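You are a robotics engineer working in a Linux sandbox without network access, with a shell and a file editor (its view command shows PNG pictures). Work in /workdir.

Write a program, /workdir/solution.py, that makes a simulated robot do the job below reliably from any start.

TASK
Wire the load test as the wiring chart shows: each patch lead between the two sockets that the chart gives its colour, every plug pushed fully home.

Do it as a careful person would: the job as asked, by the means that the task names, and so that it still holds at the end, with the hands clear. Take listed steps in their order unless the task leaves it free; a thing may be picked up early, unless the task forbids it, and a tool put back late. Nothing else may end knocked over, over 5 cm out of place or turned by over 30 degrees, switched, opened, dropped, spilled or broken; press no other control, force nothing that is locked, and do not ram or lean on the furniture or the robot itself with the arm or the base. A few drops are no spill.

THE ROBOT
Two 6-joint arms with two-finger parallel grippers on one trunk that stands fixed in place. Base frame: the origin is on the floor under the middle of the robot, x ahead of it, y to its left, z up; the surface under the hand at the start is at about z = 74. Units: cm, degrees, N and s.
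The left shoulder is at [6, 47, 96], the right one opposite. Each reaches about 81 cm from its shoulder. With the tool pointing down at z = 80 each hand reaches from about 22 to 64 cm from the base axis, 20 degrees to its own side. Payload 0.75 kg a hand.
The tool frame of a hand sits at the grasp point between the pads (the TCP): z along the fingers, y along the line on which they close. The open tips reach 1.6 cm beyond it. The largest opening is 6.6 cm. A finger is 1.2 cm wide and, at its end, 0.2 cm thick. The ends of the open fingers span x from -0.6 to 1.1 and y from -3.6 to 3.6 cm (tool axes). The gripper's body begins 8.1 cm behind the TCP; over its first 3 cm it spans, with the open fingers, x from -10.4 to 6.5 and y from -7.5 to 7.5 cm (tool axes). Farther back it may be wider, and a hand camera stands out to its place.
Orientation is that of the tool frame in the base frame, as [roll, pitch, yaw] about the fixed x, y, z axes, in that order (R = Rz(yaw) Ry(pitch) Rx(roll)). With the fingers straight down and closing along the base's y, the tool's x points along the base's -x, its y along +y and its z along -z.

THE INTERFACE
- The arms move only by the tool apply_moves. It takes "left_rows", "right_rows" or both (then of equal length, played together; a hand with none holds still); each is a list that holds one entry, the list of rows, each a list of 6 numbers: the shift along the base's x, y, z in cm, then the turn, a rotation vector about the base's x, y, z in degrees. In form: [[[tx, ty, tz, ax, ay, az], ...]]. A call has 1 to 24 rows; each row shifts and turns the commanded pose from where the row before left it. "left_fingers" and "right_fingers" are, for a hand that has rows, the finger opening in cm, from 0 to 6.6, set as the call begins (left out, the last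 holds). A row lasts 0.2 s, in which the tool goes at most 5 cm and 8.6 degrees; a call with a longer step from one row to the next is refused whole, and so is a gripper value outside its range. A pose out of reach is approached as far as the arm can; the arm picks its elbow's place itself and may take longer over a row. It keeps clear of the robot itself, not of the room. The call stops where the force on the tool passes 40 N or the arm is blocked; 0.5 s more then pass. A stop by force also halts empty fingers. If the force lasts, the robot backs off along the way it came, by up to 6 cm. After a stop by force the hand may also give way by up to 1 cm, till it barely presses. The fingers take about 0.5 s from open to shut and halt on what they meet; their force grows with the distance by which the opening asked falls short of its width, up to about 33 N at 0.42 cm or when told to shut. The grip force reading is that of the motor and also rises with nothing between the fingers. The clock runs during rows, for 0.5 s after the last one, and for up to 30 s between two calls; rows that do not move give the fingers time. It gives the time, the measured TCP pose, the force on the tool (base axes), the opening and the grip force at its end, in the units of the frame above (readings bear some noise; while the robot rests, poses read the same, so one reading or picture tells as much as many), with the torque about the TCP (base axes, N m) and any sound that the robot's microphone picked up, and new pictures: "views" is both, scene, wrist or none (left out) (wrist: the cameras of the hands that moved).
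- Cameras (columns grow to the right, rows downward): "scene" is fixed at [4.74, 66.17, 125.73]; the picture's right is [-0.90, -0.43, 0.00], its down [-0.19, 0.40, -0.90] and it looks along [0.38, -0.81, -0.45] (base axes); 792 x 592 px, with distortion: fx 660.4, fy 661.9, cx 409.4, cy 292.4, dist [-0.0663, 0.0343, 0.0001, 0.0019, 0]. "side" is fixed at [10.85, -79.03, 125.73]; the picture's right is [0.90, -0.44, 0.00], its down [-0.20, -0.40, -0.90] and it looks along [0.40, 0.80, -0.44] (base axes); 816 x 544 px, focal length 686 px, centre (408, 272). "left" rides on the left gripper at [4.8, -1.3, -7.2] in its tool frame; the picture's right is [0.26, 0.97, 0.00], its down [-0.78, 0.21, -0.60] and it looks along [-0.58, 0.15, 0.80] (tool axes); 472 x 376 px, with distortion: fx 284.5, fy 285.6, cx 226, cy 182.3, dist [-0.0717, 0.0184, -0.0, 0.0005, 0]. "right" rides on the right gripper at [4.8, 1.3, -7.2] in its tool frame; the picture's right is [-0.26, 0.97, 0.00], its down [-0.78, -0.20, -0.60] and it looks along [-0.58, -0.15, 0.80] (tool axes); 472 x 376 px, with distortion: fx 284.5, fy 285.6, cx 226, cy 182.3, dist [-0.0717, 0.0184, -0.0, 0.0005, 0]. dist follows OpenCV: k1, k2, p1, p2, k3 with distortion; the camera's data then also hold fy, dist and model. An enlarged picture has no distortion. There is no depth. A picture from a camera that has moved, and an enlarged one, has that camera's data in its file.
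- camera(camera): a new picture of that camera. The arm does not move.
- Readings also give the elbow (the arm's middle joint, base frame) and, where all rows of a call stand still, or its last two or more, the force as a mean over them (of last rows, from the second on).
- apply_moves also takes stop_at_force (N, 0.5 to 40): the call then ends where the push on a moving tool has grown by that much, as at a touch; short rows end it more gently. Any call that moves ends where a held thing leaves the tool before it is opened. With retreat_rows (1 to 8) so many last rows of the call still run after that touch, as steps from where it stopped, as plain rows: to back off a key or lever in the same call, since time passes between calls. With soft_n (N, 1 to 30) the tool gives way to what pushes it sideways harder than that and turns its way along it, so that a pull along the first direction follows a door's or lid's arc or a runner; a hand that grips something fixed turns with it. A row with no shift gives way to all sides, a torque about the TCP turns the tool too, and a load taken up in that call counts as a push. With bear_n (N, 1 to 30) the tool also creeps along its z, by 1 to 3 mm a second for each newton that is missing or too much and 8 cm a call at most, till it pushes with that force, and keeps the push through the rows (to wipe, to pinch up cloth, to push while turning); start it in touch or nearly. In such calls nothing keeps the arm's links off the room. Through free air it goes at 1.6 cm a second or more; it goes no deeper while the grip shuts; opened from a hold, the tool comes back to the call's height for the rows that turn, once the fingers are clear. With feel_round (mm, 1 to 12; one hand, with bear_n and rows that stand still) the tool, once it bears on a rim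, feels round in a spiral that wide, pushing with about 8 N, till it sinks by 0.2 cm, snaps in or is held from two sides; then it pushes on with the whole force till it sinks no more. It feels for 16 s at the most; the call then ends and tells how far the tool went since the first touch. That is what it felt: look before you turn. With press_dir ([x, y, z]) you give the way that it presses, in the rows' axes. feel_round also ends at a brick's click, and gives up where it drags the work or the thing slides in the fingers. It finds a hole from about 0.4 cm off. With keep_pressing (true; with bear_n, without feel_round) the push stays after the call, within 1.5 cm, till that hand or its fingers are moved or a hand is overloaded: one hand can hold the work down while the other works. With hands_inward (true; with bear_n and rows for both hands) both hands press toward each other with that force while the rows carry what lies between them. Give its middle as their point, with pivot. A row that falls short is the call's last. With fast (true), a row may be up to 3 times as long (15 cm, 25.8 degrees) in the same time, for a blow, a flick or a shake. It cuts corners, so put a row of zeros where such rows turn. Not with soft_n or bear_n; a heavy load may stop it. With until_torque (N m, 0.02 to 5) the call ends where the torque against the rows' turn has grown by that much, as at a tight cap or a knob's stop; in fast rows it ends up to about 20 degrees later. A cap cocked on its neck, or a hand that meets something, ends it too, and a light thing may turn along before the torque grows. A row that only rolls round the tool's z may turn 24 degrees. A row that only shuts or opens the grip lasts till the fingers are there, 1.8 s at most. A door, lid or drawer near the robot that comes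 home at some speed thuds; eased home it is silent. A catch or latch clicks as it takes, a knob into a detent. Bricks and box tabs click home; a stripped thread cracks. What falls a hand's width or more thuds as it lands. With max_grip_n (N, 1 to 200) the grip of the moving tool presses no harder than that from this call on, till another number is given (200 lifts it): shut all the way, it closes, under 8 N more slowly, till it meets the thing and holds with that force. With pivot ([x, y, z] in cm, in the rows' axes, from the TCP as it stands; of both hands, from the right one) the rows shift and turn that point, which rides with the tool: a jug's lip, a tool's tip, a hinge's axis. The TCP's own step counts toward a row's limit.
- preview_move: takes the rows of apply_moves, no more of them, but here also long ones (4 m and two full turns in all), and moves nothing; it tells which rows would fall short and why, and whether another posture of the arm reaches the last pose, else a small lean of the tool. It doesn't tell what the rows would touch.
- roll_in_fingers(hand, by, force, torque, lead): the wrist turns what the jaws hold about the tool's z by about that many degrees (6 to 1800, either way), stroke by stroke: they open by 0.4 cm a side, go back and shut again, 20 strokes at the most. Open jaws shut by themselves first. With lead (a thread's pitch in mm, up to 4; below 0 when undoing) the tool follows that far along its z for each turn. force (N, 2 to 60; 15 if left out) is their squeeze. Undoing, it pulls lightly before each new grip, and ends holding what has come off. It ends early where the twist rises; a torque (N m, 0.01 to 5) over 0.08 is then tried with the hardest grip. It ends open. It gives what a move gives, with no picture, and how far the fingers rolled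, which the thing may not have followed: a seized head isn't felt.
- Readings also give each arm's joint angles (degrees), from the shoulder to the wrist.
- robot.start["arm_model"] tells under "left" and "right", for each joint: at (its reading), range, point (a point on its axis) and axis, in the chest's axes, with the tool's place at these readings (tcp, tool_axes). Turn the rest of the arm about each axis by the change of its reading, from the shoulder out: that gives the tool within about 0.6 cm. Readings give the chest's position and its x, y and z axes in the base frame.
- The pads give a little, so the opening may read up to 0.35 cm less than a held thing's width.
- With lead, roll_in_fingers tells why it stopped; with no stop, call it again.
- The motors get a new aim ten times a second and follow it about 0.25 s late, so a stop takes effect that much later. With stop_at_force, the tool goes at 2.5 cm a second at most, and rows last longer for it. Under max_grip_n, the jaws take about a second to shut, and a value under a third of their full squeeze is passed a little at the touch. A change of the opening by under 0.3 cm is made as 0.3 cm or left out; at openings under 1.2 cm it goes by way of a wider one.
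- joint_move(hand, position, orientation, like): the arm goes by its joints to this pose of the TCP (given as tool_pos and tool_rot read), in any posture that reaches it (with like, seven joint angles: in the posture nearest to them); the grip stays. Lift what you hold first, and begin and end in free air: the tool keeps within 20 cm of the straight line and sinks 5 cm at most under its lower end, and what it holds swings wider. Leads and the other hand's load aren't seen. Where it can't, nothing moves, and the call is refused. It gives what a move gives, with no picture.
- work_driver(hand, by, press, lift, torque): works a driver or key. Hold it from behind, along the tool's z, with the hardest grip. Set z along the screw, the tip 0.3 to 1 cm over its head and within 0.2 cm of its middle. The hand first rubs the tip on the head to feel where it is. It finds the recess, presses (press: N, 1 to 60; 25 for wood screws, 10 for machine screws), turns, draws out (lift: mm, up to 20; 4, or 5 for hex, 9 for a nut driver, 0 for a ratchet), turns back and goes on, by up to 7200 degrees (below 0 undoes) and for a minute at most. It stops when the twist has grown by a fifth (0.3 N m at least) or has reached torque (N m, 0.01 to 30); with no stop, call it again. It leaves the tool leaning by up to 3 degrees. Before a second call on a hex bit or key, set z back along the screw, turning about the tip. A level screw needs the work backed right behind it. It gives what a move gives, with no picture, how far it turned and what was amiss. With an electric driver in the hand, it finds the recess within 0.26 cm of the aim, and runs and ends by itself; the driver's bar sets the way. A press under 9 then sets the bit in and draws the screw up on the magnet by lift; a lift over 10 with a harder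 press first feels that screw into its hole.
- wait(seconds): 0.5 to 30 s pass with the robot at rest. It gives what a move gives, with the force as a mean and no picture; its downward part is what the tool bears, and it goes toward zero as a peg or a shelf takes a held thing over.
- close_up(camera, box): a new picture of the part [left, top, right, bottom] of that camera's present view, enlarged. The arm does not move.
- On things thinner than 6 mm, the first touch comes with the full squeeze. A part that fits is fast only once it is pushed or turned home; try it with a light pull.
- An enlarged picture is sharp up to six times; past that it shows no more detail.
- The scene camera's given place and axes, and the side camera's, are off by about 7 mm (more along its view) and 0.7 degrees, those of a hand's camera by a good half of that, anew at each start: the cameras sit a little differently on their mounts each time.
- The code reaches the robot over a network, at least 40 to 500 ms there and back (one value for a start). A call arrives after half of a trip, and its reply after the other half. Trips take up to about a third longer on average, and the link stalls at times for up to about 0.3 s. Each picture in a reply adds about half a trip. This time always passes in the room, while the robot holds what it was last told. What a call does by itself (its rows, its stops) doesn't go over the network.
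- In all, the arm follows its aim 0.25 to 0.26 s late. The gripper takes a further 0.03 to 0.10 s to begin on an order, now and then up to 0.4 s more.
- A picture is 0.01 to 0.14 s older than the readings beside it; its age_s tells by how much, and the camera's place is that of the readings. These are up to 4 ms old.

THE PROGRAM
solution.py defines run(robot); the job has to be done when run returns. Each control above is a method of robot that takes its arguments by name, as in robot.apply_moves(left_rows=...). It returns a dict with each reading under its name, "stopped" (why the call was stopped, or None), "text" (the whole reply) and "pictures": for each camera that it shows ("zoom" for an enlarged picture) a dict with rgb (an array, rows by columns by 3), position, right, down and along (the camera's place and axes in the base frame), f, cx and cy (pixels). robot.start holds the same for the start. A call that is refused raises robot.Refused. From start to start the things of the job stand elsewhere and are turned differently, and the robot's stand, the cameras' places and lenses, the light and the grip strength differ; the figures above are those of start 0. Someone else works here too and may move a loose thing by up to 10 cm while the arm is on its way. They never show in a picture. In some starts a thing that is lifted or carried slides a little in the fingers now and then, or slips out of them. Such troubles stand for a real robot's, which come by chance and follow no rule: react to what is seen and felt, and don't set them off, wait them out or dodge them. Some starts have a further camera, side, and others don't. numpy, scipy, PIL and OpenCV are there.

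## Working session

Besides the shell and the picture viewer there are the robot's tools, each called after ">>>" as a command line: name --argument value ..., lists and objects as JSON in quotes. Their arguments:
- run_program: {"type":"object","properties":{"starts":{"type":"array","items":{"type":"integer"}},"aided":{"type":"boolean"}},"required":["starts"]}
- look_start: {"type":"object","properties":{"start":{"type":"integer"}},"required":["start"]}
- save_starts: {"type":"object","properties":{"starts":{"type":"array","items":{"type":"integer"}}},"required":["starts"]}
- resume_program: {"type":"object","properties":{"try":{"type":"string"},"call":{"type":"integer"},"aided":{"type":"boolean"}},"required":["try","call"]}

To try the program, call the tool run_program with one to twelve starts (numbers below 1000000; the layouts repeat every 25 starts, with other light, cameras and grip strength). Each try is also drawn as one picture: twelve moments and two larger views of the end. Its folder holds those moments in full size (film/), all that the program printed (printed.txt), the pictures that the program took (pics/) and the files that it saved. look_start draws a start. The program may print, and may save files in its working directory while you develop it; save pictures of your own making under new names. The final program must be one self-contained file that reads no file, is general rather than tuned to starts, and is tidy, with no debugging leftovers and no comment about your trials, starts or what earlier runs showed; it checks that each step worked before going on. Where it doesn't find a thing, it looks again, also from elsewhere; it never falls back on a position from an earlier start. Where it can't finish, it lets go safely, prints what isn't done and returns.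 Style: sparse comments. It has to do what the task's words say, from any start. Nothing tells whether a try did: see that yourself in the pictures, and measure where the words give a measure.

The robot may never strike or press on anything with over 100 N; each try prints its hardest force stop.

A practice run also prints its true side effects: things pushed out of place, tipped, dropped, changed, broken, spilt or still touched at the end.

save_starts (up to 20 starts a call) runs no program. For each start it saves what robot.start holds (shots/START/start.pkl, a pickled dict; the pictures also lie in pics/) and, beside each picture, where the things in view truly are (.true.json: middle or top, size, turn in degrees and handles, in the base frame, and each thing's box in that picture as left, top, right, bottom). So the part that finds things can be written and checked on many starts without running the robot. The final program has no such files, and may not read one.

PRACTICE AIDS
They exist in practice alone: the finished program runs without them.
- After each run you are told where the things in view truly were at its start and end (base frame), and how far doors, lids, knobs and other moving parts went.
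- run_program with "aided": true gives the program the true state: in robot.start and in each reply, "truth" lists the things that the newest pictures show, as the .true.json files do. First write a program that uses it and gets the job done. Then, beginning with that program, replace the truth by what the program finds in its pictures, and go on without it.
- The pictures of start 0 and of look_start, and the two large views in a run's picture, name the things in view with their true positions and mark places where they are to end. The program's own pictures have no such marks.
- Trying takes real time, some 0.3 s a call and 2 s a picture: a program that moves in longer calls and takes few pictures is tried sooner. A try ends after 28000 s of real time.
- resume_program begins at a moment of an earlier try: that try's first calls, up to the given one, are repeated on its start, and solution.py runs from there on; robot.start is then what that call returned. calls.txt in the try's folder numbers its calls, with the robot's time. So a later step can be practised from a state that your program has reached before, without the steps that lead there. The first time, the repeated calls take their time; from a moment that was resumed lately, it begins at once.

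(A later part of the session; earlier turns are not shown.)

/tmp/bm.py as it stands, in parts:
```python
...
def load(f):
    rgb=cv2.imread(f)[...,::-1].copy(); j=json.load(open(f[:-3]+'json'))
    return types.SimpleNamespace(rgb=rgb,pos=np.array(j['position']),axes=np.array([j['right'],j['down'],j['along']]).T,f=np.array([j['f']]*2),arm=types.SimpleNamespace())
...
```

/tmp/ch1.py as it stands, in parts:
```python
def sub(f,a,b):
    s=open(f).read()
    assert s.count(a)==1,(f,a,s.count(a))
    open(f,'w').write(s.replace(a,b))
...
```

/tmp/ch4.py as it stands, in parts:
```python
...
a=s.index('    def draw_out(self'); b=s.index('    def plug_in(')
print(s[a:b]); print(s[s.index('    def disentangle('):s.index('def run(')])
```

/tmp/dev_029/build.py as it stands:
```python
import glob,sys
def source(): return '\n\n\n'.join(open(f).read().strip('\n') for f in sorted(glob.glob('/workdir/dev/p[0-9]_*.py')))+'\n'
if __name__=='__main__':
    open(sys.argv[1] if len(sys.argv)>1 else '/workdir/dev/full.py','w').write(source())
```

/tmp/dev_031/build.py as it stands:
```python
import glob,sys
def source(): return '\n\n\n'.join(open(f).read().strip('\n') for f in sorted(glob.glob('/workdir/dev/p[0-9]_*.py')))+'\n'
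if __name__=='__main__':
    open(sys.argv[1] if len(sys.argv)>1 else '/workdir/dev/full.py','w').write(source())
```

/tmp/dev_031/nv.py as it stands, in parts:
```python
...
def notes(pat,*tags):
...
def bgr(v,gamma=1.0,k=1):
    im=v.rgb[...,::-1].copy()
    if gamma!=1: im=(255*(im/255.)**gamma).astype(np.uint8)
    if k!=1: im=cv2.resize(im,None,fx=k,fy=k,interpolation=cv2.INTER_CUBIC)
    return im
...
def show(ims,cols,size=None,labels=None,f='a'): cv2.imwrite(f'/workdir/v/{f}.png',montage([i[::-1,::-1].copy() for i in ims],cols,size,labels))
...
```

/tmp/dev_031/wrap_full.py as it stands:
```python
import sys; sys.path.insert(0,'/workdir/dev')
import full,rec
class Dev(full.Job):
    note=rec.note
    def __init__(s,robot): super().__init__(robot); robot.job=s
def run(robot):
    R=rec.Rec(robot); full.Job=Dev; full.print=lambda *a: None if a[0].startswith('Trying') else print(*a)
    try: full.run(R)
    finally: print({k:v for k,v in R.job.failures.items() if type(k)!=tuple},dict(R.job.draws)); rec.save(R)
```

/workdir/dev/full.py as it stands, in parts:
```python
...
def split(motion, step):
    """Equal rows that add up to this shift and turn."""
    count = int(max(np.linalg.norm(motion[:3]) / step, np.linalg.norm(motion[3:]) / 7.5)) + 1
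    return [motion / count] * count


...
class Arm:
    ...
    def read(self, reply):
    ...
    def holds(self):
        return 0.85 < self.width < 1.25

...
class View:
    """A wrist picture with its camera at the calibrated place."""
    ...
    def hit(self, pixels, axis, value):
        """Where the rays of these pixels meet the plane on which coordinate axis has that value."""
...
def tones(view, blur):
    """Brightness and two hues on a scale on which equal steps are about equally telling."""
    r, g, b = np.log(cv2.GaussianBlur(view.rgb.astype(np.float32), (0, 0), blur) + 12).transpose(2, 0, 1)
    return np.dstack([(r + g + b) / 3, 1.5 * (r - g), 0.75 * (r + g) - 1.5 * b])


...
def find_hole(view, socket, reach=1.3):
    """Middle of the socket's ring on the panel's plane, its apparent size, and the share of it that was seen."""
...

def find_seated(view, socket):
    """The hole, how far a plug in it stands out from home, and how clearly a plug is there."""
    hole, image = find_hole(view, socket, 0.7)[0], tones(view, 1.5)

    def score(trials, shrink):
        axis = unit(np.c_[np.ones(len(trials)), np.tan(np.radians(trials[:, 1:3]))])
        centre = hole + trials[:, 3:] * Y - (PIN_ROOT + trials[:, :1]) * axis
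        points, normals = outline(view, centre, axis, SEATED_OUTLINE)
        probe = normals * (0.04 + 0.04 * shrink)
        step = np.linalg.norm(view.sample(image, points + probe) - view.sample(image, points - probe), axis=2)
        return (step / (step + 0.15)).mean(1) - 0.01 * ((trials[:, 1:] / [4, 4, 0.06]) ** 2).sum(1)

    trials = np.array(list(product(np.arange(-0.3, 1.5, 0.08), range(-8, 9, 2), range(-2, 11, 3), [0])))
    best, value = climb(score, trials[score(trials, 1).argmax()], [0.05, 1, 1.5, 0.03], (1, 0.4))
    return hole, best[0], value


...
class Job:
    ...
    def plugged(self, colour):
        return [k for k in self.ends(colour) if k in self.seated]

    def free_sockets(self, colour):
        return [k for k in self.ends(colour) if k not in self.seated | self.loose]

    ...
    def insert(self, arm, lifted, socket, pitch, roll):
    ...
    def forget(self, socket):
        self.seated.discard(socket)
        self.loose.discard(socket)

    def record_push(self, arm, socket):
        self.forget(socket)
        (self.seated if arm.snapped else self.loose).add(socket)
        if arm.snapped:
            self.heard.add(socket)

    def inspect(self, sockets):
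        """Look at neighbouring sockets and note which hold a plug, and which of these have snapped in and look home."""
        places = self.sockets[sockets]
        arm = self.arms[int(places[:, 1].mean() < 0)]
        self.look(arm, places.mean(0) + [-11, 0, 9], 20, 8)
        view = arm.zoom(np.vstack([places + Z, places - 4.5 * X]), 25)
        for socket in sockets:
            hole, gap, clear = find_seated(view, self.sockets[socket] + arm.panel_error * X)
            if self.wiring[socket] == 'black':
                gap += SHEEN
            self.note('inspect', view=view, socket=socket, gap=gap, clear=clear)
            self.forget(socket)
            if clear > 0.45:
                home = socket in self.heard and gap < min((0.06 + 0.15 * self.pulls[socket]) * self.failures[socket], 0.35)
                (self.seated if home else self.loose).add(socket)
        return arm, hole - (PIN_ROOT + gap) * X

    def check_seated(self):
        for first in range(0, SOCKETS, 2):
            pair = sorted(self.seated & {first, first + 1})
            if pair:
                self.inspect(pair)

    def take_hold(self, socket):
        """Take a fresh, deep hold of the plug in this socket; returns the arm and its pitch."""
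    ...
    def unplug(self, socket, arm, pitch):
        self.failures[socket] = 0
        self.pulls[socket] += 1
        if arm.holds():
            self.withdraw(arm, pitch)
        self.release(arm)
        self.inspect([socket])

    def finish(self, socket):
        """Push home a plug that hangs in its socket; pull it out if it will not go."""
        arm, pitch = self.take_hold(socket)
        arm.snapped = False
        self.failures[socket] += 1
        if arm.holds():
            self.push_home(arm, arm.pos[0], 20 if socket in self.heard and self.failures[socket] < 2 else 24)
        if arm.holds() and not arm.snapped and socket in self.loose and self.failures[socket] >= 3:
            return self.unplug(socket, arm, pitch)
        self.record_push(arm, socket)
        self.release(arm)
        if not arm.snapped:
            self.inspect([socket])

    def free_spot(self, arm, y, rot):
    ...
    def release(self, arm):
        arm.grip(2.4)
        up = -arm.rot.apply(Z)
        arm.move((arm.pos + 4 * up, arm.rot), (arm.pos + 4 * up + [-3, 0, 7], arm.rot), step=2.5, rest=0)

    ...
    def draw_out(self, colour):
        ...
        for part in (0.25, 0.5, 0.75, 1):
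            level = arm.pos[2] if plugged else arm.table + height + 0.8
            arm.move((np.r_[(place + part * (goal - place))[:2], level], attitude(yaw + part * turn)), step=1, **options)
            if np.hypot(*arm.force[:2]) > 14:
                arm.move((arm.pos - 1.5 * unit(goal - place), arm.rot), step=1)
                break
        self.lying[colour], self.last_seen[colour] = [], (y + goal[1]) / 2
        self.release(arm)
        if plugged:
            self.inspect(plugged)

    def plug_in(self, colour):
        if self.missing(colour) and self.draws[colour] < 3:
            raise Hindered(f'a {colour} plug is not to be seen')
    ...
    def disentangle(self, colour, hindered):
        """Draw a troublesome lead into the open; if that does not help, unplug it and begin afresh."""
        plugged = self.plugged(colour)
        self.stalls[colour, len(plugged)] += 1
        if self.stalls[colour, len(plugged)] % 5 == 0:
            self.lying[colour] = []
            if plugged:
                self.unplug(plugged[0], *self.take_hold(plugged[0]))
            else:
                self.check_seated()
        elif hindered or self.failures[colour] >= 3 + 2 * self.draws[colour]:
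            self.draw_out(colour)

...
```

View /workdir/v/a.png

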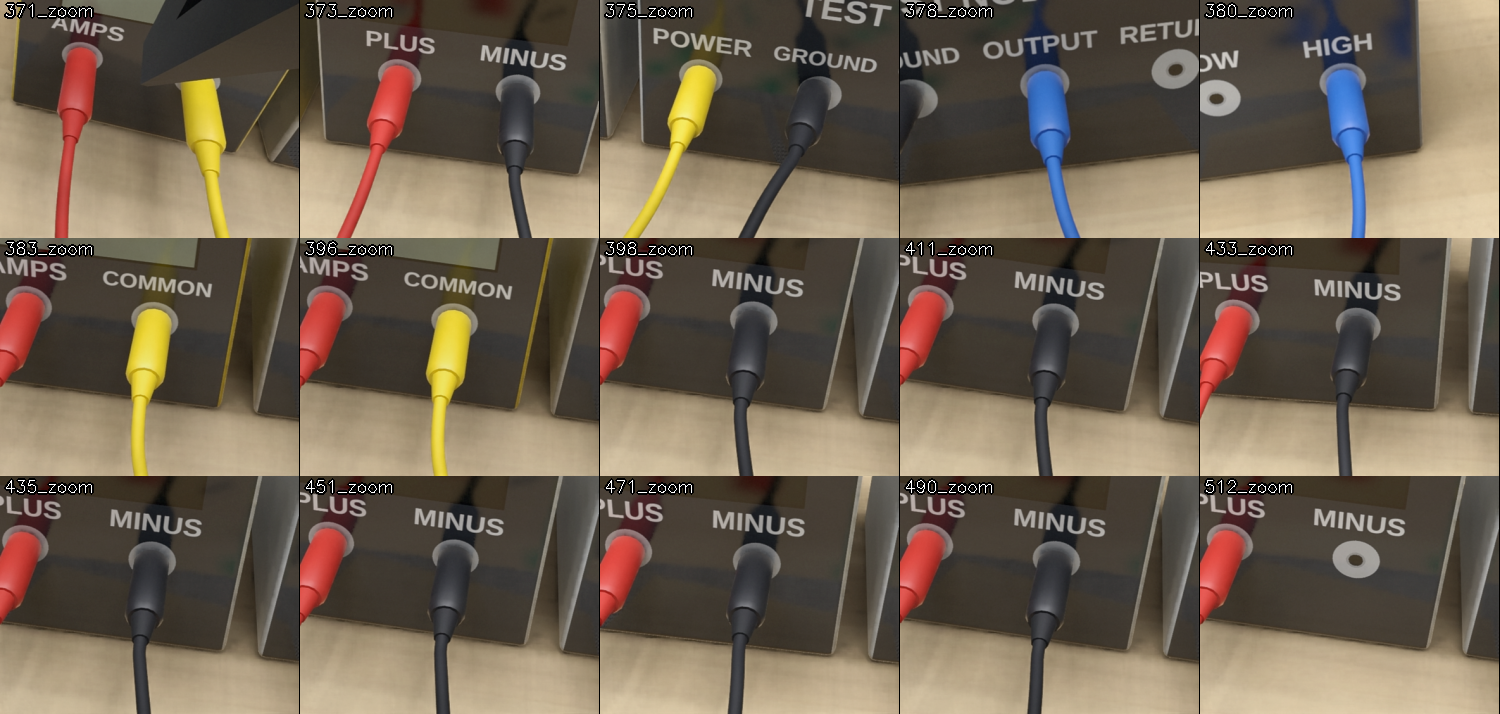

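```bash
cd /workdir; cat > /tmp/ev_share.py <<'EOF'
import sys,glob,pickle,json,numpy as np,cv2
sys.path.insert(0,'/workdir/dev')
import full
from full import *
rows=[]
for f in sorted(glob.glob('/workdir/runs/04[0]_*/notes.pkl')+glob.glob('/workdir/runs/03[0-8]_*/notes.pkl')+glob.glob('/workdir/runs/029_*/notes.pkl')):
    N=pickle.load(open(f,'rb'))
    for n in N:
        if n['tag']=='inspect':
            v=n['view']; v.clear=np.ones(v.rgb.shape[:2],np.float32); s=n['sockets'][n['socket']]+v.arm.panel_error*X
            hole,size,share=find_hole(v,s,0.7)
            rows.append((share,n['clear'],n['gap']))
            if share>0.42 or n['clear']<0.55: print(f.split('/')[-2],n['n'],n['socket'],'share %.2f clear %.2f gap %.2f'%rows[-1])
rows=np.array(rows); print(len(rows),np.percentile(rows[:,0],[1,25,50,75,95,99]).round(2),np.percentile(rows[:,1],[1,5,25,50,75]).round(2))
EOF
time python3 /tmp/ev_share.py
```

```text
029_start313 38 3 share 0.56 clear 0.75 gap 0.38
029_start316 185 5 share 0.57 clear 0.77 gap 0.40
029_start316 234 3 share 0.61 clear 0.75 gap 0.45
029_start317 191 3 share 0.55 clear 0.77 gap 0.62
029_start321 212 3 share 0.61 clear 0.75 gap 0.46
029_start322 143 4 share 0.49 clear 0.92 gap 0.53
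029_start322 200 3 share 0.57 clear 0.75 gap 0.54
030_start400 100 1 share 0.97 clear 0.36 gap 0.39
030_start400 215 3 share 0.53 clear 0.74 gap 0.48
030_start401 315 5 share 0.53 clear 0.78 gap 0.51
030_start402 172 3 share 0.53 clear 0.77 gap 0.81
030_start404 138 3 share 0.57 clear 0.75 gap 0.77
030_start405 265 3 share 0.57 clear 0.76 gap 0.82
030_start406 163 3 share 0.64 clear 0.78 gap 0.69
030_start406 527 2 share 0.49 clear 0.82 gap 0.23
030_start406 541 2 share 0.48 clear 0.83 gap 0.17
030_start408 97 4 share 0.43 clear 0.91 gap 0.51
030_start408 235 3 share 0.57 clear 0.74 gap 0.79
030_start408 269 5 share 0.57 clear 0.77 gap 0.48
030_start410 213 3 share 0.64 clear 0.75 gap 0.76
031_start507 146 4 share 0.43 clear 0.90 gap 0.50
031_start507 208 3 share 0.59 clear 0.78 gap 0.80
031_start507 243 5 share 0.58 clear 0.76 gap 0.50
031_start508 227 3 share 0.52 clear 0.75 gap 0.64
031_start512 365 3 share 0.53 clear 0.79 gap 0.80
031_start523 88 3 share 0.62 clear 0.81 gap 1.03
031_start523 297 4 share 0.46 clear 0.90 gap 0.59Traceback (most recent call last):
  File "/tmp/ev_share.py", line 7, in <module>
    N=pickle.load(open(f,'rb'))
EOFError: Ran out of input

real	1m29.011s
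user	1m11.572s
sys	0m16.957s
```

```bash
cd /workdir; cat > /tmp/ev_803.py <<'EOF'
import sys,json,numpy as np,cv2
sys.path.insert(0,'/workdir/dev')
from full import *
class A:
    q=None; reading=(np.zeros(3),Rot.identity()); mount=np.zeros(3)
    def error(s,q,o=None): return np.zeros(3),Rot.identity()
def load(n):
    p=f'/workdir/runs/041_start803/pics/{n:03d}_zoom'; d=json.load(open(p+'.json')); d['rgb']=cv2.imread(p+'.png')[...,::-1].copy(); return View(A(),d)
tiles=[]
for n,(u,w) in ((375,(820-600,94)),(375,(699-600,76)),(373,(517-300,92)),(512,(1355-1200,559-476)),(378,(1175-900,69)),(380,(16,98)),(371,(200,75)),(657,(155,82)),(1699,(155,80)),(1714,(153,82))):
    v=load(n); H,W=v.rgb.shape[:2]; px=np.array([W-u*W/300,H-w*H/238])
    for xx in (52.4,):
        s=v.hit(px,0,xx); hole,size,share=find_hole(v,s,.7); s=v.pos+(hole-v.pos)/(size if share>.7 else 1)
        print(n,np.round(s,1),'share %.2f size %.2f'%(share,size),np.round(find_seated(v,s)[1:],2))
cv2.imwrite('/workdir/v/a.png',np.hstack([(255*(load(n).rgb[::-1,::-1,::-1]/255.)**.7).astype('uint8') for n in (375,1979)]))
EOF
python3 /tmp/ev_803.py
```

```text
375 [52.4  5.7 77.3] share 0.38 size 1.04 [-0.17  0.54]
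375 [52.4 10.3 77.1] share 0.33 size 1.07 [-0.1   0.88]
373 [52.4 16.8 77.3] share 0.32 size 1.05 [0.   0.71]
512 [51.2 16.7 78.2] share 0.87 size 1.07 [0.25 0.27]
378 [50.9 -4.1 78.2] share 0.94 size 1.09 [-0.44  0.49]
380 [ 51.2 -10.8  78.9] share 0.78 size 1.07 [-0.44  0.55]
371 [52.4 27.5 77.2] share 0.10 size 1.00 [-0.44  0.85]
657 [51.2 16.7 78.1] share 0.86 size 1.07 [-0.44  0.39]
1699 [52.4 16.9 77.1] share 0.57 size 1.09 [0.75 0.8 ]
1714 [52.4 16.9 77.1] share 0.46 size 1.08 [0.45 0.77]
```

```bash
cd /workdir; sed -i "s/    N=pickle.load(open(f,'rb'))/    try: N=pickle.load(open(f,'rb'))\n    except Exception: continue/; s/if share>0.42 or n\['clear'\]<0.55/if share>0.62 or n['clear']<0.66/" /tmp/ev_share.py; sed -i "s#+glob.glob('/workdir/runs/029_\*/notes.pkl')#+glob.glob('/workdir/runs/02[6-9]_*/notes.pkl')#" /tmp/ev_share.py; time python3 /tmp/ev_share.py
```

```text
030_start400 100 1 share 0.97 clear 0.36 gap 0.39
030_start406 163 3 share 0.64 clear 0.78 gap 0.69
030_start410 213 3 share 0.64 clear 0.75 gap 0.76
031_start523 88 3 share 0.62 clear 0.81 gap 1.03
038_start606 60 0 share 0.96 clear 0.32 gap 0.37
667 [0.34 0.36 0.37 0.37 0.42 0.6 ] [0.69 0.7  0.84 0.89 0.9 ]
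real	1m26.935s
user	1m11.877s
sys	0m14.520s
```

View /workdir/v/a.png

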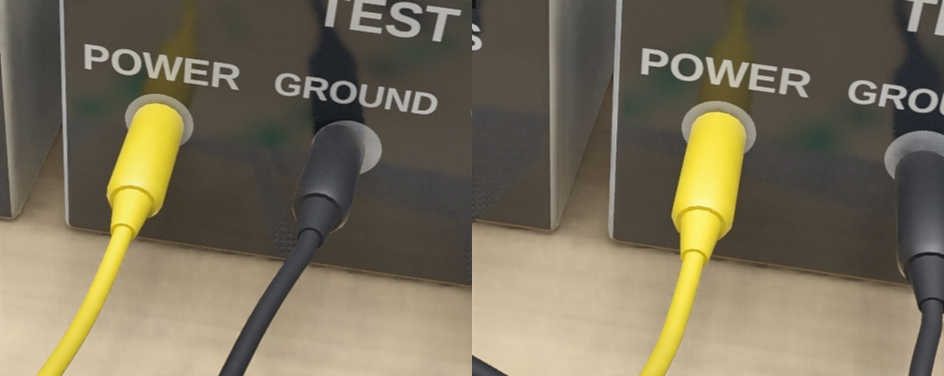

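```bash
cd /workdir; cat > /tmp/ch10.py <<'EOF'
exec(open('/tmp/ch1.py').read().split("sub(p3,")[0])
sub(p3,'''def find_seated(view, socket):
    """The hole, how far a plug in it stands out from home, and how clearly a plug is there."""
    hole, image = find_hole(view, socket, 0.7)[0], tones(view, 1.5)
''','''def find_seated(view, hole):
    """How far a plug in this hole stands out from home, and how clearly a plug is there."""
    image = tones(view, 1.5)
''')
sub(p3,'''    return hole, best[0], value''','''    return best[0], value''')
sub(p5,'''            hole, gap, clear = find_seated(view, self.sockets[socket] + arm.panel_error * X)
''','''            hole, _, ring = find_hole(view, self.sockets[socket] + arm.panel_error * X, 0.7)
            gap, clear = find_seated(view, hole)
''')
sub(p5,'''gap=gap, clear=clear)
            self.forget(socket)
            if clear > 0.45:
                home = socket in self.heard and gap < min((0.06 + 0.15 * self.pulls[socket]) * self.failures[socket], 0.35)
                (self.seated if home else self.loose).add(socket)
''','''gap=gap, clear=clear, ring=ring)
            covered, plug_seen = ring < 0.72, clear > 0.58
            leeway = min((0.06 + 0.15 * self.pulls[socket]) * self.failures[socket], 0.35)
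            self.forget(socket)
            if covered and plug_seen and socket in self.heard and gap < leeway:
                self.seated.add(socket)
            elif covered or plug_seen:
                self.loose.add(socket)
''')
sub(p5,'''        if arm.holds() and not arm.snapped and socket in self.loose and self.failures[socket] >= 3:
            return self.unplug(socket, arm, pitch)
        self.record_push(arm, socket)
        self.release(arm)
        if not arm.snapped:
            self.inspect([socket])
''','''        hopeless = not arm.snapped and socket in self.loose and self.failures[socket] >= 3
        if hopeless and arm.holds():
            return self.unplug(socket, arm, pitch)
        self.record_push(arm, socket)
        self.release(arm)
        if hopeless:
            self.failures[socket] = 0
            self.forget(socket)
        elif not arm.snapped:
            self.inspect([socket])
''')
sub(p5,'''            if plugged:
                self.unplug(plugged[0], *self.take_hold(plugged[0]))
            else:
                self.check_seated()
''','''            for socket in self.free_sockets(colour):
                self.inspect([socket])
            if not plugged:
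                self.check_seated()
            elif self.free_sockets(colour):
                self.unplug(plugged[0], *self.take_hold(plugged[0]))
''')
sub(p5,'''"""Draw a troublesome lead into the open; if that does not help, unplug it and begin afresh."""''','''"""Draw a troublesome lead into the open; if that does not help, check the sockets, unplug it and begin afresh."""''')
EOF
python3 /tmp/ch10.py; python3 dev/build.py; grep -n "find_seated" dev/full.py; cp dev/wrap_full.py solution.py; sed -n 315,340p runs/041_start803/calls.txt | tr '\n' ';'
```

```text
624:def find_seated(view, hole):
1153:            gap, clear = find_seated(view, hole)
315 685.5 s apply_moves;316 687.1 s apply_moves;317 689.4 s apply_moves;318 690.4 s apply_moves;319 692.6 s apply_moves;320 695.7 s apply_moves;321 699.7 s apply_moves;322 701.7 s apply_moves;323 701.8 s close_up;324 704.1 s apply_moves;325 704.2 s close_up;326 706.0 s apply_moves;327 706.1 s close_up;328 709.3 s apply_moves;329 712.8 s apply_moves;330 712.9 s close_up;331 715.0 s apply_moves;332 715.0 s close_up;333 717.6 s apply_moves;334 720.2 s apply_moves;335 720.3 s close_up;336 723.7 s apply_moves;337 725.3 s apply_moves;338 727.3 s apply_moves;339 728.8 s apply_moves;340 730.4 s apply_moves;
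```

>>> run_program --starts '[803]' --aided true

```text
start 803: the program ran to its end; ended at 2022 s after 925 calls; force stops 1, the hardest at 40 N; side effects: none; picture: runs/042_start803/film.png
truly, at the start (base frame, cm): yellow patch lead middle [28.9, 30.0, 74.3]; yellow patch plug middle [39.4, 33.6, 74.6], turned -84.0 degrees; yellow patch plug middle [40.0, 28.9, 74.6], turned -84.0 degrees; red patch lead middle [28.5, 19.2, 74.3]; red patch plug middle [39.4, 21.6, 74.6], turned -90.0 degrees; red patch plug middle [39.4, 16.8, 74.6], turned -90.0 degrees; green patch lead middle [38.4, 4.1, 74.4]; green patch plug middle [46.3, 11.8, 74.6], turned -58.0 degrees; green patch plug middle [48.9, 7.8, 74.6], turned -58.0 degrees; black patch lead middle [27.1, 5.0, 74.3]; black patch plug middle [38.0, 2.2, 74.6], turned -117.0 degrees; black patch plug middle [35.8, -2.1, 74.6], turned -117.0 degrees; blue patch lead middle [33.5, -19.7, 74.3]; blue patch plug middle [42.7, -13.3, 74.6], turned -68.0 degrees; blue patch plug middle [44.5, -17.7, 74.6], turned -68.0 degrees; mains adapter box middle [39.1, -27.5, 76.0], turned -6.0 degrees
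truly, at the end (base frame, cm): yellow patch lead middle [41.3, 17.6, 76.7]; yellow patch plug middle [50.9, 26.8, 78.0], turned -90.0 degrees; yellow patch plug middle [50.9, 8.6, 78.0], turned -90.0 degrees; red patch lead middle [40.9, 23.2, 76.4]; red patch plug middle [50.9, 31.2, 78.0], turned -90.0 degrees; red patch plug middle [50.9, 19.7, 78.0], turned -90.0 degrees; green patch lead middle [40.4, -8.1, 76.2]; green patch plug middle [50.9, -4.6, 78.0], turned -90.0 degrees; green patch plug middle [50.9, -11.0, 78.0], turned -90.0 degrees; black patch lead middle [40.5, 9.6, 76.5]; black patch plug middle [50.9, 4.2, 78.0], turned -90.0 degrees; black patch plug middle [50.9, 15.3, 78.0], turned 90.0 degrees; blue patch lead middle [40.8, -7.8, 76.1]; blue patch plug middle [50.9, -0.2, 78.0], turned -90.0 degrees; blue patch plug middle [50.9, -15.4, 78.0], turned -90.0 degrees; shipping carton left bottom flap middle [29.1, -43.5, 74.8], turned to 0.0 degrees (shut 90.0, open 0.0)
truly, parts that move: shipping carton left bottom flap turns from 90 (shut) to 0 (open) degrees: 0 at the start, 0 to 0 on the way, 0 at the end
All leads are wired as the chart shows.
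{0: 1, 'yellow': 1, 'black': 23.3, 5: 0} {'yellow': 1, 'black': 19}
```

```bash
cd /workdir; head -c 300 solution.py; echo; cp /tmp/solution_041.py solution.py; grep -v "^   " runs/042_start803/log.txt | grep -E "WIRE|TROUBLE|DRAW|STATE|INSPECT|PUSHED" | cut -c1-130 | awk '!/STATE/ || $0!=p {print} /STATE/{p=$0}' | sed -n 1,400p | awk 'NR>25' | grep -v STATE | head -150
```

```text
import sys; sys.path.insert(0,'/workdir/dev')
import full,rec
class Dev(full.Job):
    note=rec.note
    def __init__(s,robot): super().__init__(robot); robot.job=s
def run(robot):
    R=rec.Rec(robot); full.Job=Dev; full.print=lambda *a: None if a[0].startswith('Trying') else print(*a)
    try: ful
148 WIRE colour=blue plug=[  0.91  44.1  -18.34  21.8 ] socket=9 right grip=[25, 0, 0] roll=0
170 PUSHED load=20 heard=True
174 WIRE colour=blue plug=[  0.86  47.98 -11.39   4.  ] socket=6 right grip=[25, 0, 0] roll=10
192 PUSHED load=18 heard=True
196 WIRE colour=green plug=[ 0.81 39.5  -1.6   6.2 ] socket=8 right grip=[25, 0, 0] roll=0
215 PUSHED load=18 heard=True
219 WIRE colour=green plug=[ 0.8  41.24  5.81 56.  ] socket=7 right grip=[25, 0, 0] roll=0
239 PUSHED load=18 heard=True
251 TROUBLE text=a black plug is not to be seen
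252 DRAW  merit=2.74 right [30.6  -6.06 74.52] -90 [ 25.1  -15.59  74.52]
269 TROUBLE text=a black plug is not to be seen
271 DRAW  merit=2.61 left [29.2   4.54 74.52] -50 [26.35 15.16 74.52]
292 TROUBLE text=a black plug is not to be seen
294 DRAW  merit=2.71 right [26.2  -8.86 74.52] 80 [ 26.2  -19.86  74.52]
310 WIRE colour=black plug=[   0.92   26.04  -21.57 -113.6 ] socket=5 right grip=[25, 0, 12] roll=20
312 TROUBLE text=the black plug is not seen where it was
318 WIRE colour=black plug=[   0.93   26.21  -21.27 -113.6 ] socket=5 right grip=[25, 0, 12] roll=20
328 TROUBLE text=the plug sits badly in the fingers
335 INSPECT  socket=3 gap=0.46 clear=0.30 ring=0.98
337 INSPECT  socket=5 gap=0.50 clear=0.29 ring=0.98
339 INSPECT  socket=0 gap=-0.03 clear=0.89 ring=0.37
339 INSPECT  socket=1 gap=-0.06 clear=0.90 ring=0.36
341 INSPECT  socket=2 gap=-0.04 clear=0.90 ring=0.37
343 INSPECT  socket=4 gap=-0.04 clear=0.91 ring=0.37
346 INSPECT  socket=6 gap=-0.10 clear=0.89 ring=0.37
346 INSPECT  socket=7 gap=-0.09 clear=0.88 ring=0.37
348 INSPECT  socket=8 gap=-0.09 clear=0.88 ring=0.37
348 INSPECT  socket=9 gap=-0.08 clear=0.89 ring=0.36
357 WIRE colour=black plug=[ 0.91 36.47  2.11  5.  ] socket=5 left grip=[25, 0, 0] roll=-5
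377 PUSHED load=20 heard=True
390 TROUBLE text=no black plug is within reach
391 DRAW  merit=2.32 left [31.8   3.74 74.59] 10 [31.8  14.74 74.59]
403 INSPECT  socket=5 gap=-0.03 clear=0.70 ring=0.35
411 TROUBLE text=no black plug is within reach
412 DRAW  merit=2.59 left [34.6  10.34 74.53] -40 [29.1   0.81 74.53]
423 INSPECT  socket=5 gap=-0.03 clear=0.72 ring=0.35
433 TROUBLE text=no black plug is within reach
434 DRAW  merit=2.35 left [31.    2.34 74.51] -10 [31.   13.34 74.51]
445 INSPECT  socket=5 gap=0.08 clear=0.71 ring=0.34
447 INSPECT  socket=5 gap=0.08 clear=0.71 ring=0.35
454 PUSHED load=20 heard=False
459 INSPECT  socket=5 gap=-0.03 clear=0.72 ring=0.35
467 TROUBLE text=no black plug is within reach
468 DRAW  merit=2.58 left [31.4  11.94 74.48] -50 [28.55  1.31 74.48]
480 INSPECT  socket=5 gap=-0.06 clear=0.72 ring=0.35
490 TROUBLE text=no black plug is within reach
492 INSPECT  socket=3 gap=0.46 clear=0.29 ring=0.98
494 INSPECT  socket=5 gap=-0.08 clear=0.71 ring=0.35
502 INSPECT  socket=5 gap=0.45 clear=0.28 ring=1.00
512 WIRE colour=black plug=[ 0.87 35.49  3.85  0.6 ] socket=5 left grip=[25, 0, 0] roll=-5
532 PUSHED load=18 heard=True
545 TROUBLE text=no black plug is within reach
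546 DRAW  merit=2.27 left [25.6   4.14 74.48] 10 [31.1  13.66 74.48]
557 INSPECT  socket=5 gap=-0.09 clear=0.69 ring=0.35
565 TROUBLE text=no black plug is within reach
566 DRAW  merit=2.68 left [34.2  10.74 74.52] -70 [28.7   1.21 74.52]
578 INSPECT  socket=5 gap=-0.05 clear=0.72 ring=0.35
588 TROUBLE text=no black plug is within reach
589 DRAW  merit=2.22 left [38.4   3.34 74.52] 10 [32.9  12.86 74.52]
600 INSPECT  socket=5 gap=-0.08 clear=0.71 ring=0.35
608 TROUBLE text=no black plug is within reach
609 DRAW  merit=2.63 left [34.8  11.34 74.53] -80 [29.3   1.81 74.53]
620 INSPECT  socket=5 gap=-0.05 clear=0.72 ring=0.35
630 TROUBLE text=no black plug is within reach
632 INSPECT  socket=3 gap=0.48 clear=0.29 ring=0.99
634 INSPECT  socket=5 gap=-0.06 clear=0.71 ring=0.35
642 INSPECT  socket=5 gap=0.42 clear=0.76 ring=0.48
644 INSPECT  socket=5 gap=0.44 clear=0.77 ring=0.47
651 PUSHED load=20 heard=False
656 INSPECT  socket=5 gap=-0.08 clear=0.72 ring=0.34
666 TROUBLE text=no black plug is within reach
667 DRAW  merit=2.22 left [25.2   2.94 74.52] 20 [29.2   9.86 74.52]
678 INSPECT  socket=5 gap=-0.09 clear=0.70 ring=0.35
688 TROUBLE text=no black plug is within reach
689 DRAW  merit=2.57 left [32.6   8.94 74.5 ] -50 [29.75 -1.69 74.5 ]
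700 INSPECT  socket=5 gap=-0.09 clear=0.74 ring=0.35
710 TROUBLE text=no black plug is within reach
711 DRAW  merit=1.99 left [31.    1.94 74.5 ] -20 [31.   12.94 74.5 ]
722 INSPECT  socket=5 gap=-0.08 clear=0.72 ring=0.35
732 TROUBLE text=no black plug is within reach
733 DRAW  merit=2.51 left [37.4   7.14 74.48] -30 [29.62 -0.64 74.48]
746 INSPECT  socket=5 gap=-0.04 clear=0.73 ring=0.35
756 TROUBLE text=no black plug is within reach
758 INSPECT  socket=3 gap=0.46 clear=0.30 ring=1.00
760 INSPECT  socket=5 gap=0.01 clear=0.71 ring=0.35
768 INSPECT  socket=5 gap=0.37 clear=0.27 ring=0.97
778 WIRE colour=black plug=[ 0.93 35.93  4.36 -4.4 ] socket=5 left grip=[25, 0, 0] roll=-5
799 PUSHED load=20 heard=True
812 TROUBLE text=no black plug is within reach
813 DRAW  merit=2.27 left [27.    4.54 74.5 ] 20 [32.5  14.06 74.5 ]
824 INSPECT  socket=5 gap=-0.09 clear=0.70 ring=0.35
832 TROUBLE text=no black plug is within reach
833 DRAW  merit=2.66 left [37.8   9.74 74.48] -50 [28.27  4.24 74.48]
844 INSPECT  socket=5 gap=-0.06 clear=0.71 ring=0.35
854 TROUBLE text=no black plug is within reach
855 DRAW  merit=2.14 left [25.2   5.14 74.5 ] 0 [29.2  -1.79 74.5 ]
867 INSPECT  socket=5 gap=-0.12 clear=0.71 ring=0.35
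877 TROUBLE text=no black plug is within reach
878 DRAW  merit=2.59 left [26.4  -1.26 74.47] -50 [29.25  9.36 74.47]
889 INSPECT  socket=5 gap=-0.09 clear=0.70 ring=0.35
890 WIRE colour=black plug=[ 0.96 28.62 14.65 93.6 ] socket=3 left grip=[25, 0, 0] roll=0
910 PUSHED load=20 heard=True
915 INSPECT  socket=0 gap=-0.05 clear=0.89 ring=0.37
915 INSPECT  socket=1 gap=-0.05 clear=0.90 ring=0.36
917 INSPECT  socket=2 gap=-0.05 clear=0.89 ring=0.36
917 INSPECT  socket=3 gap=-0.09 clear=0.71 ring=0.35
919 INSPECT  socket=4 gap=-0.03 clear=0.90 ring=0.36
919 INSPECT  socket=5 gap=-0.08 clear=0.70 ring=0.35
922 INSPECT  socket=6 gap=-0.08 clear=0.89 ring=0.37
922 INSPECT  socket=7 gap=-0.11 clear=0.88 ring=0.37
924 INSPECT  socket=8 gap=-0.08 clear=0.88 ring=0.37
924 INSPECT  socket=9 gap=-0.10 clear=0.89 ring=0.37
```

```bash
cd /workdir; cat > /tmp/ev_b.py <<'EOF'
import sys,pickle,numpy as np
sys.path.insert(0,'/workdir/dev')
import full
N=pickle.load(open('/workdir/runs/042_start803/notes.pkl','rb'))
last=None
for n in N:
    if n['tag']=='search': last=n
    if n['tag']=='trouble' and 'black' in n['text']:
        T=[t for t in (last['truth'] or []) if 'black' in str(t.get('name','')) and 'plug' in t['name']]
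        print(n['n'],n['text'][:22],[np.round(p,1).tolist() for p in last['lying']['black']],[(np.round(t.get('middle'),1).tolist(),t.get('turn',t.get('turned'))) for t in T])
print(T[0] if T else last['truth'][:1])
EOF
python3 /tmp/ev_b.py | cut -c1-190; sed -n '/^377 /,/^391 /p' runs/042_start803/log.txt | grep -v "^   " | cut -c1-140; cat dev/nv.py | head -30
```

```text
377 PUSHED load=20 heard=True
380 STATE [0, 1, 2, 4, 5, 6, 7, 8, 9] []
381 SEARCH  
383 SEARCH  
385 SEARCH  
386 SEARCH  
388 SEARCH  
390 SEARCH  
390 TROUBLE text=no black plug is within reach
391 DRAW  merit=2.32 left [31.8   3.74 74.59] 10 [31.8  14.74 74.59]
import sys; sys.path.insert(0,'/workdir/dev')
import pickle,glob,cv2,numpy as np
from full import *
from mont import montage
np.set_printoptions(precision=2,suppress=True,linewidth=170)
_c={}
def load(d):
    if d not in _c: _c[d]=pickle.load(open(f'/workdir/runs/{d}/notes.pkl','rb'))
    return _c[d]
def notes(pat,*tags):
    out=[]
    for p in sorted(glob.glob(f'/workdir/runs/{pat}/notes.pkl')):
        d=p.split('/')[-2]
        for n in load(d):
            if not tags or n['tag'] in tags:
                n['run']=d; n['id']=f"{d[:3]}s{d[9:]}#{n['n']}"
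                if 'view' in n and n['view'].clear is None: n['view'].clear=np.ones(n['view'].rgb.shape[:2],np.float32)
                out.append(n)
    return out
def bgr(v,gamma=1.0,k=1):
    im=v.rgb[...,::-1].copy()
    if gamma!=1: im=(255*(im/255.)**gamma).astype(np.uint8)
    if k!=1: im=cv2.resize(im,None,fx=k,fy=k,interpolation=cv2.INTER_CUBIC)
    return im
def dots(im,uv,col=(255,0,255),r=1,k=1):
    for u in np.reshape(uv,(-1,2)): cv2.circle(im,tuple(np.round(((u+.5)*k-.5)*16).astype(int)),r*16,col,-1,cv2.LINE_AA,4)
def show(ims,cols,size=None,labels=None,f='a'): cv2.imwrite(f'/workdir/v/{f}.png',montage([i[::-1,::-1].copy() for i in ims],cols,size,labels))
if __name__=='__main__':
    N=[n for n in notes(sys.argv[1]) if 'view' in n and (n['tag'] in sys.argv[2].split(',') or str(n['n']) in sys.argv[2].split(','))]
    a,b=(map(int,sys.argv[5].split(':')) if len(sys.argv)>5 else (0,99)); N=N[a:b]Traceback (most recent call last):
  File "/tmp/ev_b.py", line 10, in <module>
    print(n['n'],n['text'][:22],[np.round(p,1).tolist() for p in last['lying']['black']],[(np.round(t.get('middle'),1).tolist(),t.get('turn',t.get('turned'))) for t in T])
                                                                                           ~~~~~~~~^^^^^^^^^^^^^^^^^^^
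    return _wrapfunc(a, 'round', decimals=decimals, out=out)
    return _wrapit(obj, method, *args, **kwds)
    result = getattr(arr, method)(*args, **kwds)
TypeError: unsupported operand type(s) for *: 'NoneType' and 'float'
```

```bash
cd /workdir; cat > /tmp/ev_b.py <<'EOF'
import sys,pickle,numpy as np
sys.path.insert(0,'/workdir/dev')
import full
from nv import *
N=notes('042_start803')
last=None; ims=[]; lab=[]
for n in N:
    if n['tag']=='search': last=n
    if n['tag']=='trouble' and 'black' in n['text']:
        print(n['n'],n['text'][:22],[np.round(p,1).tolist() for p in last['lying']['black']])
print([t for t in N[-1]['truth'] if 'black' in str(t)][:1])
S=[n for n in N if n['tag']=='search' and (240<n['n']<252 or 380<n['n']<391)]
show([bgr(n['view'],.8) for n in S],4,(380,303),[n['id'] for n in S])
EOF
python3 /tmp/ev_b.py | cut -c1-250
```

```text
251 a black plug is not to [[0.9, 30.4, -5.0, -83.0]]
269 a black plug is not to [[0.9, 25.5, -12.4, -100.6]]
292 a black plug is not to [[0.9, 25.4, -11.6, -105.6]]
312 the black plug is not  [[0.9, 25.8, -21.6, -116.0]]
390 no black plug is withi []
411 no black plug is withi []
433 no black plug is withi []
467 no black plug is withi []
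490 no black plug is withi []
545 no black plug is withi []
565 no black plug is withi []
588 no black plug is withi []
608 no black plug is withi []
630 no black plug is withi []
666 no black plug is withi []
688 no black plug is withi []
710 no black plug is withi []
732 no black plug is withi []
756 no black plug is withi []
812 no black plug is withi []
832 no black plug is withi []
854 no black plug is withi []
877 no black plug is withi []
[{'name': 'black patch lead', 'centre': [40.5, 9.6, 76.5], 'corners': [[36.4, 13.1, 75.0], [35.7, 7.0, 75.1], [47.8, 4.2, 78.0], [47.8, 15.3, 78.0]], 'top_z': 78.1}]
```

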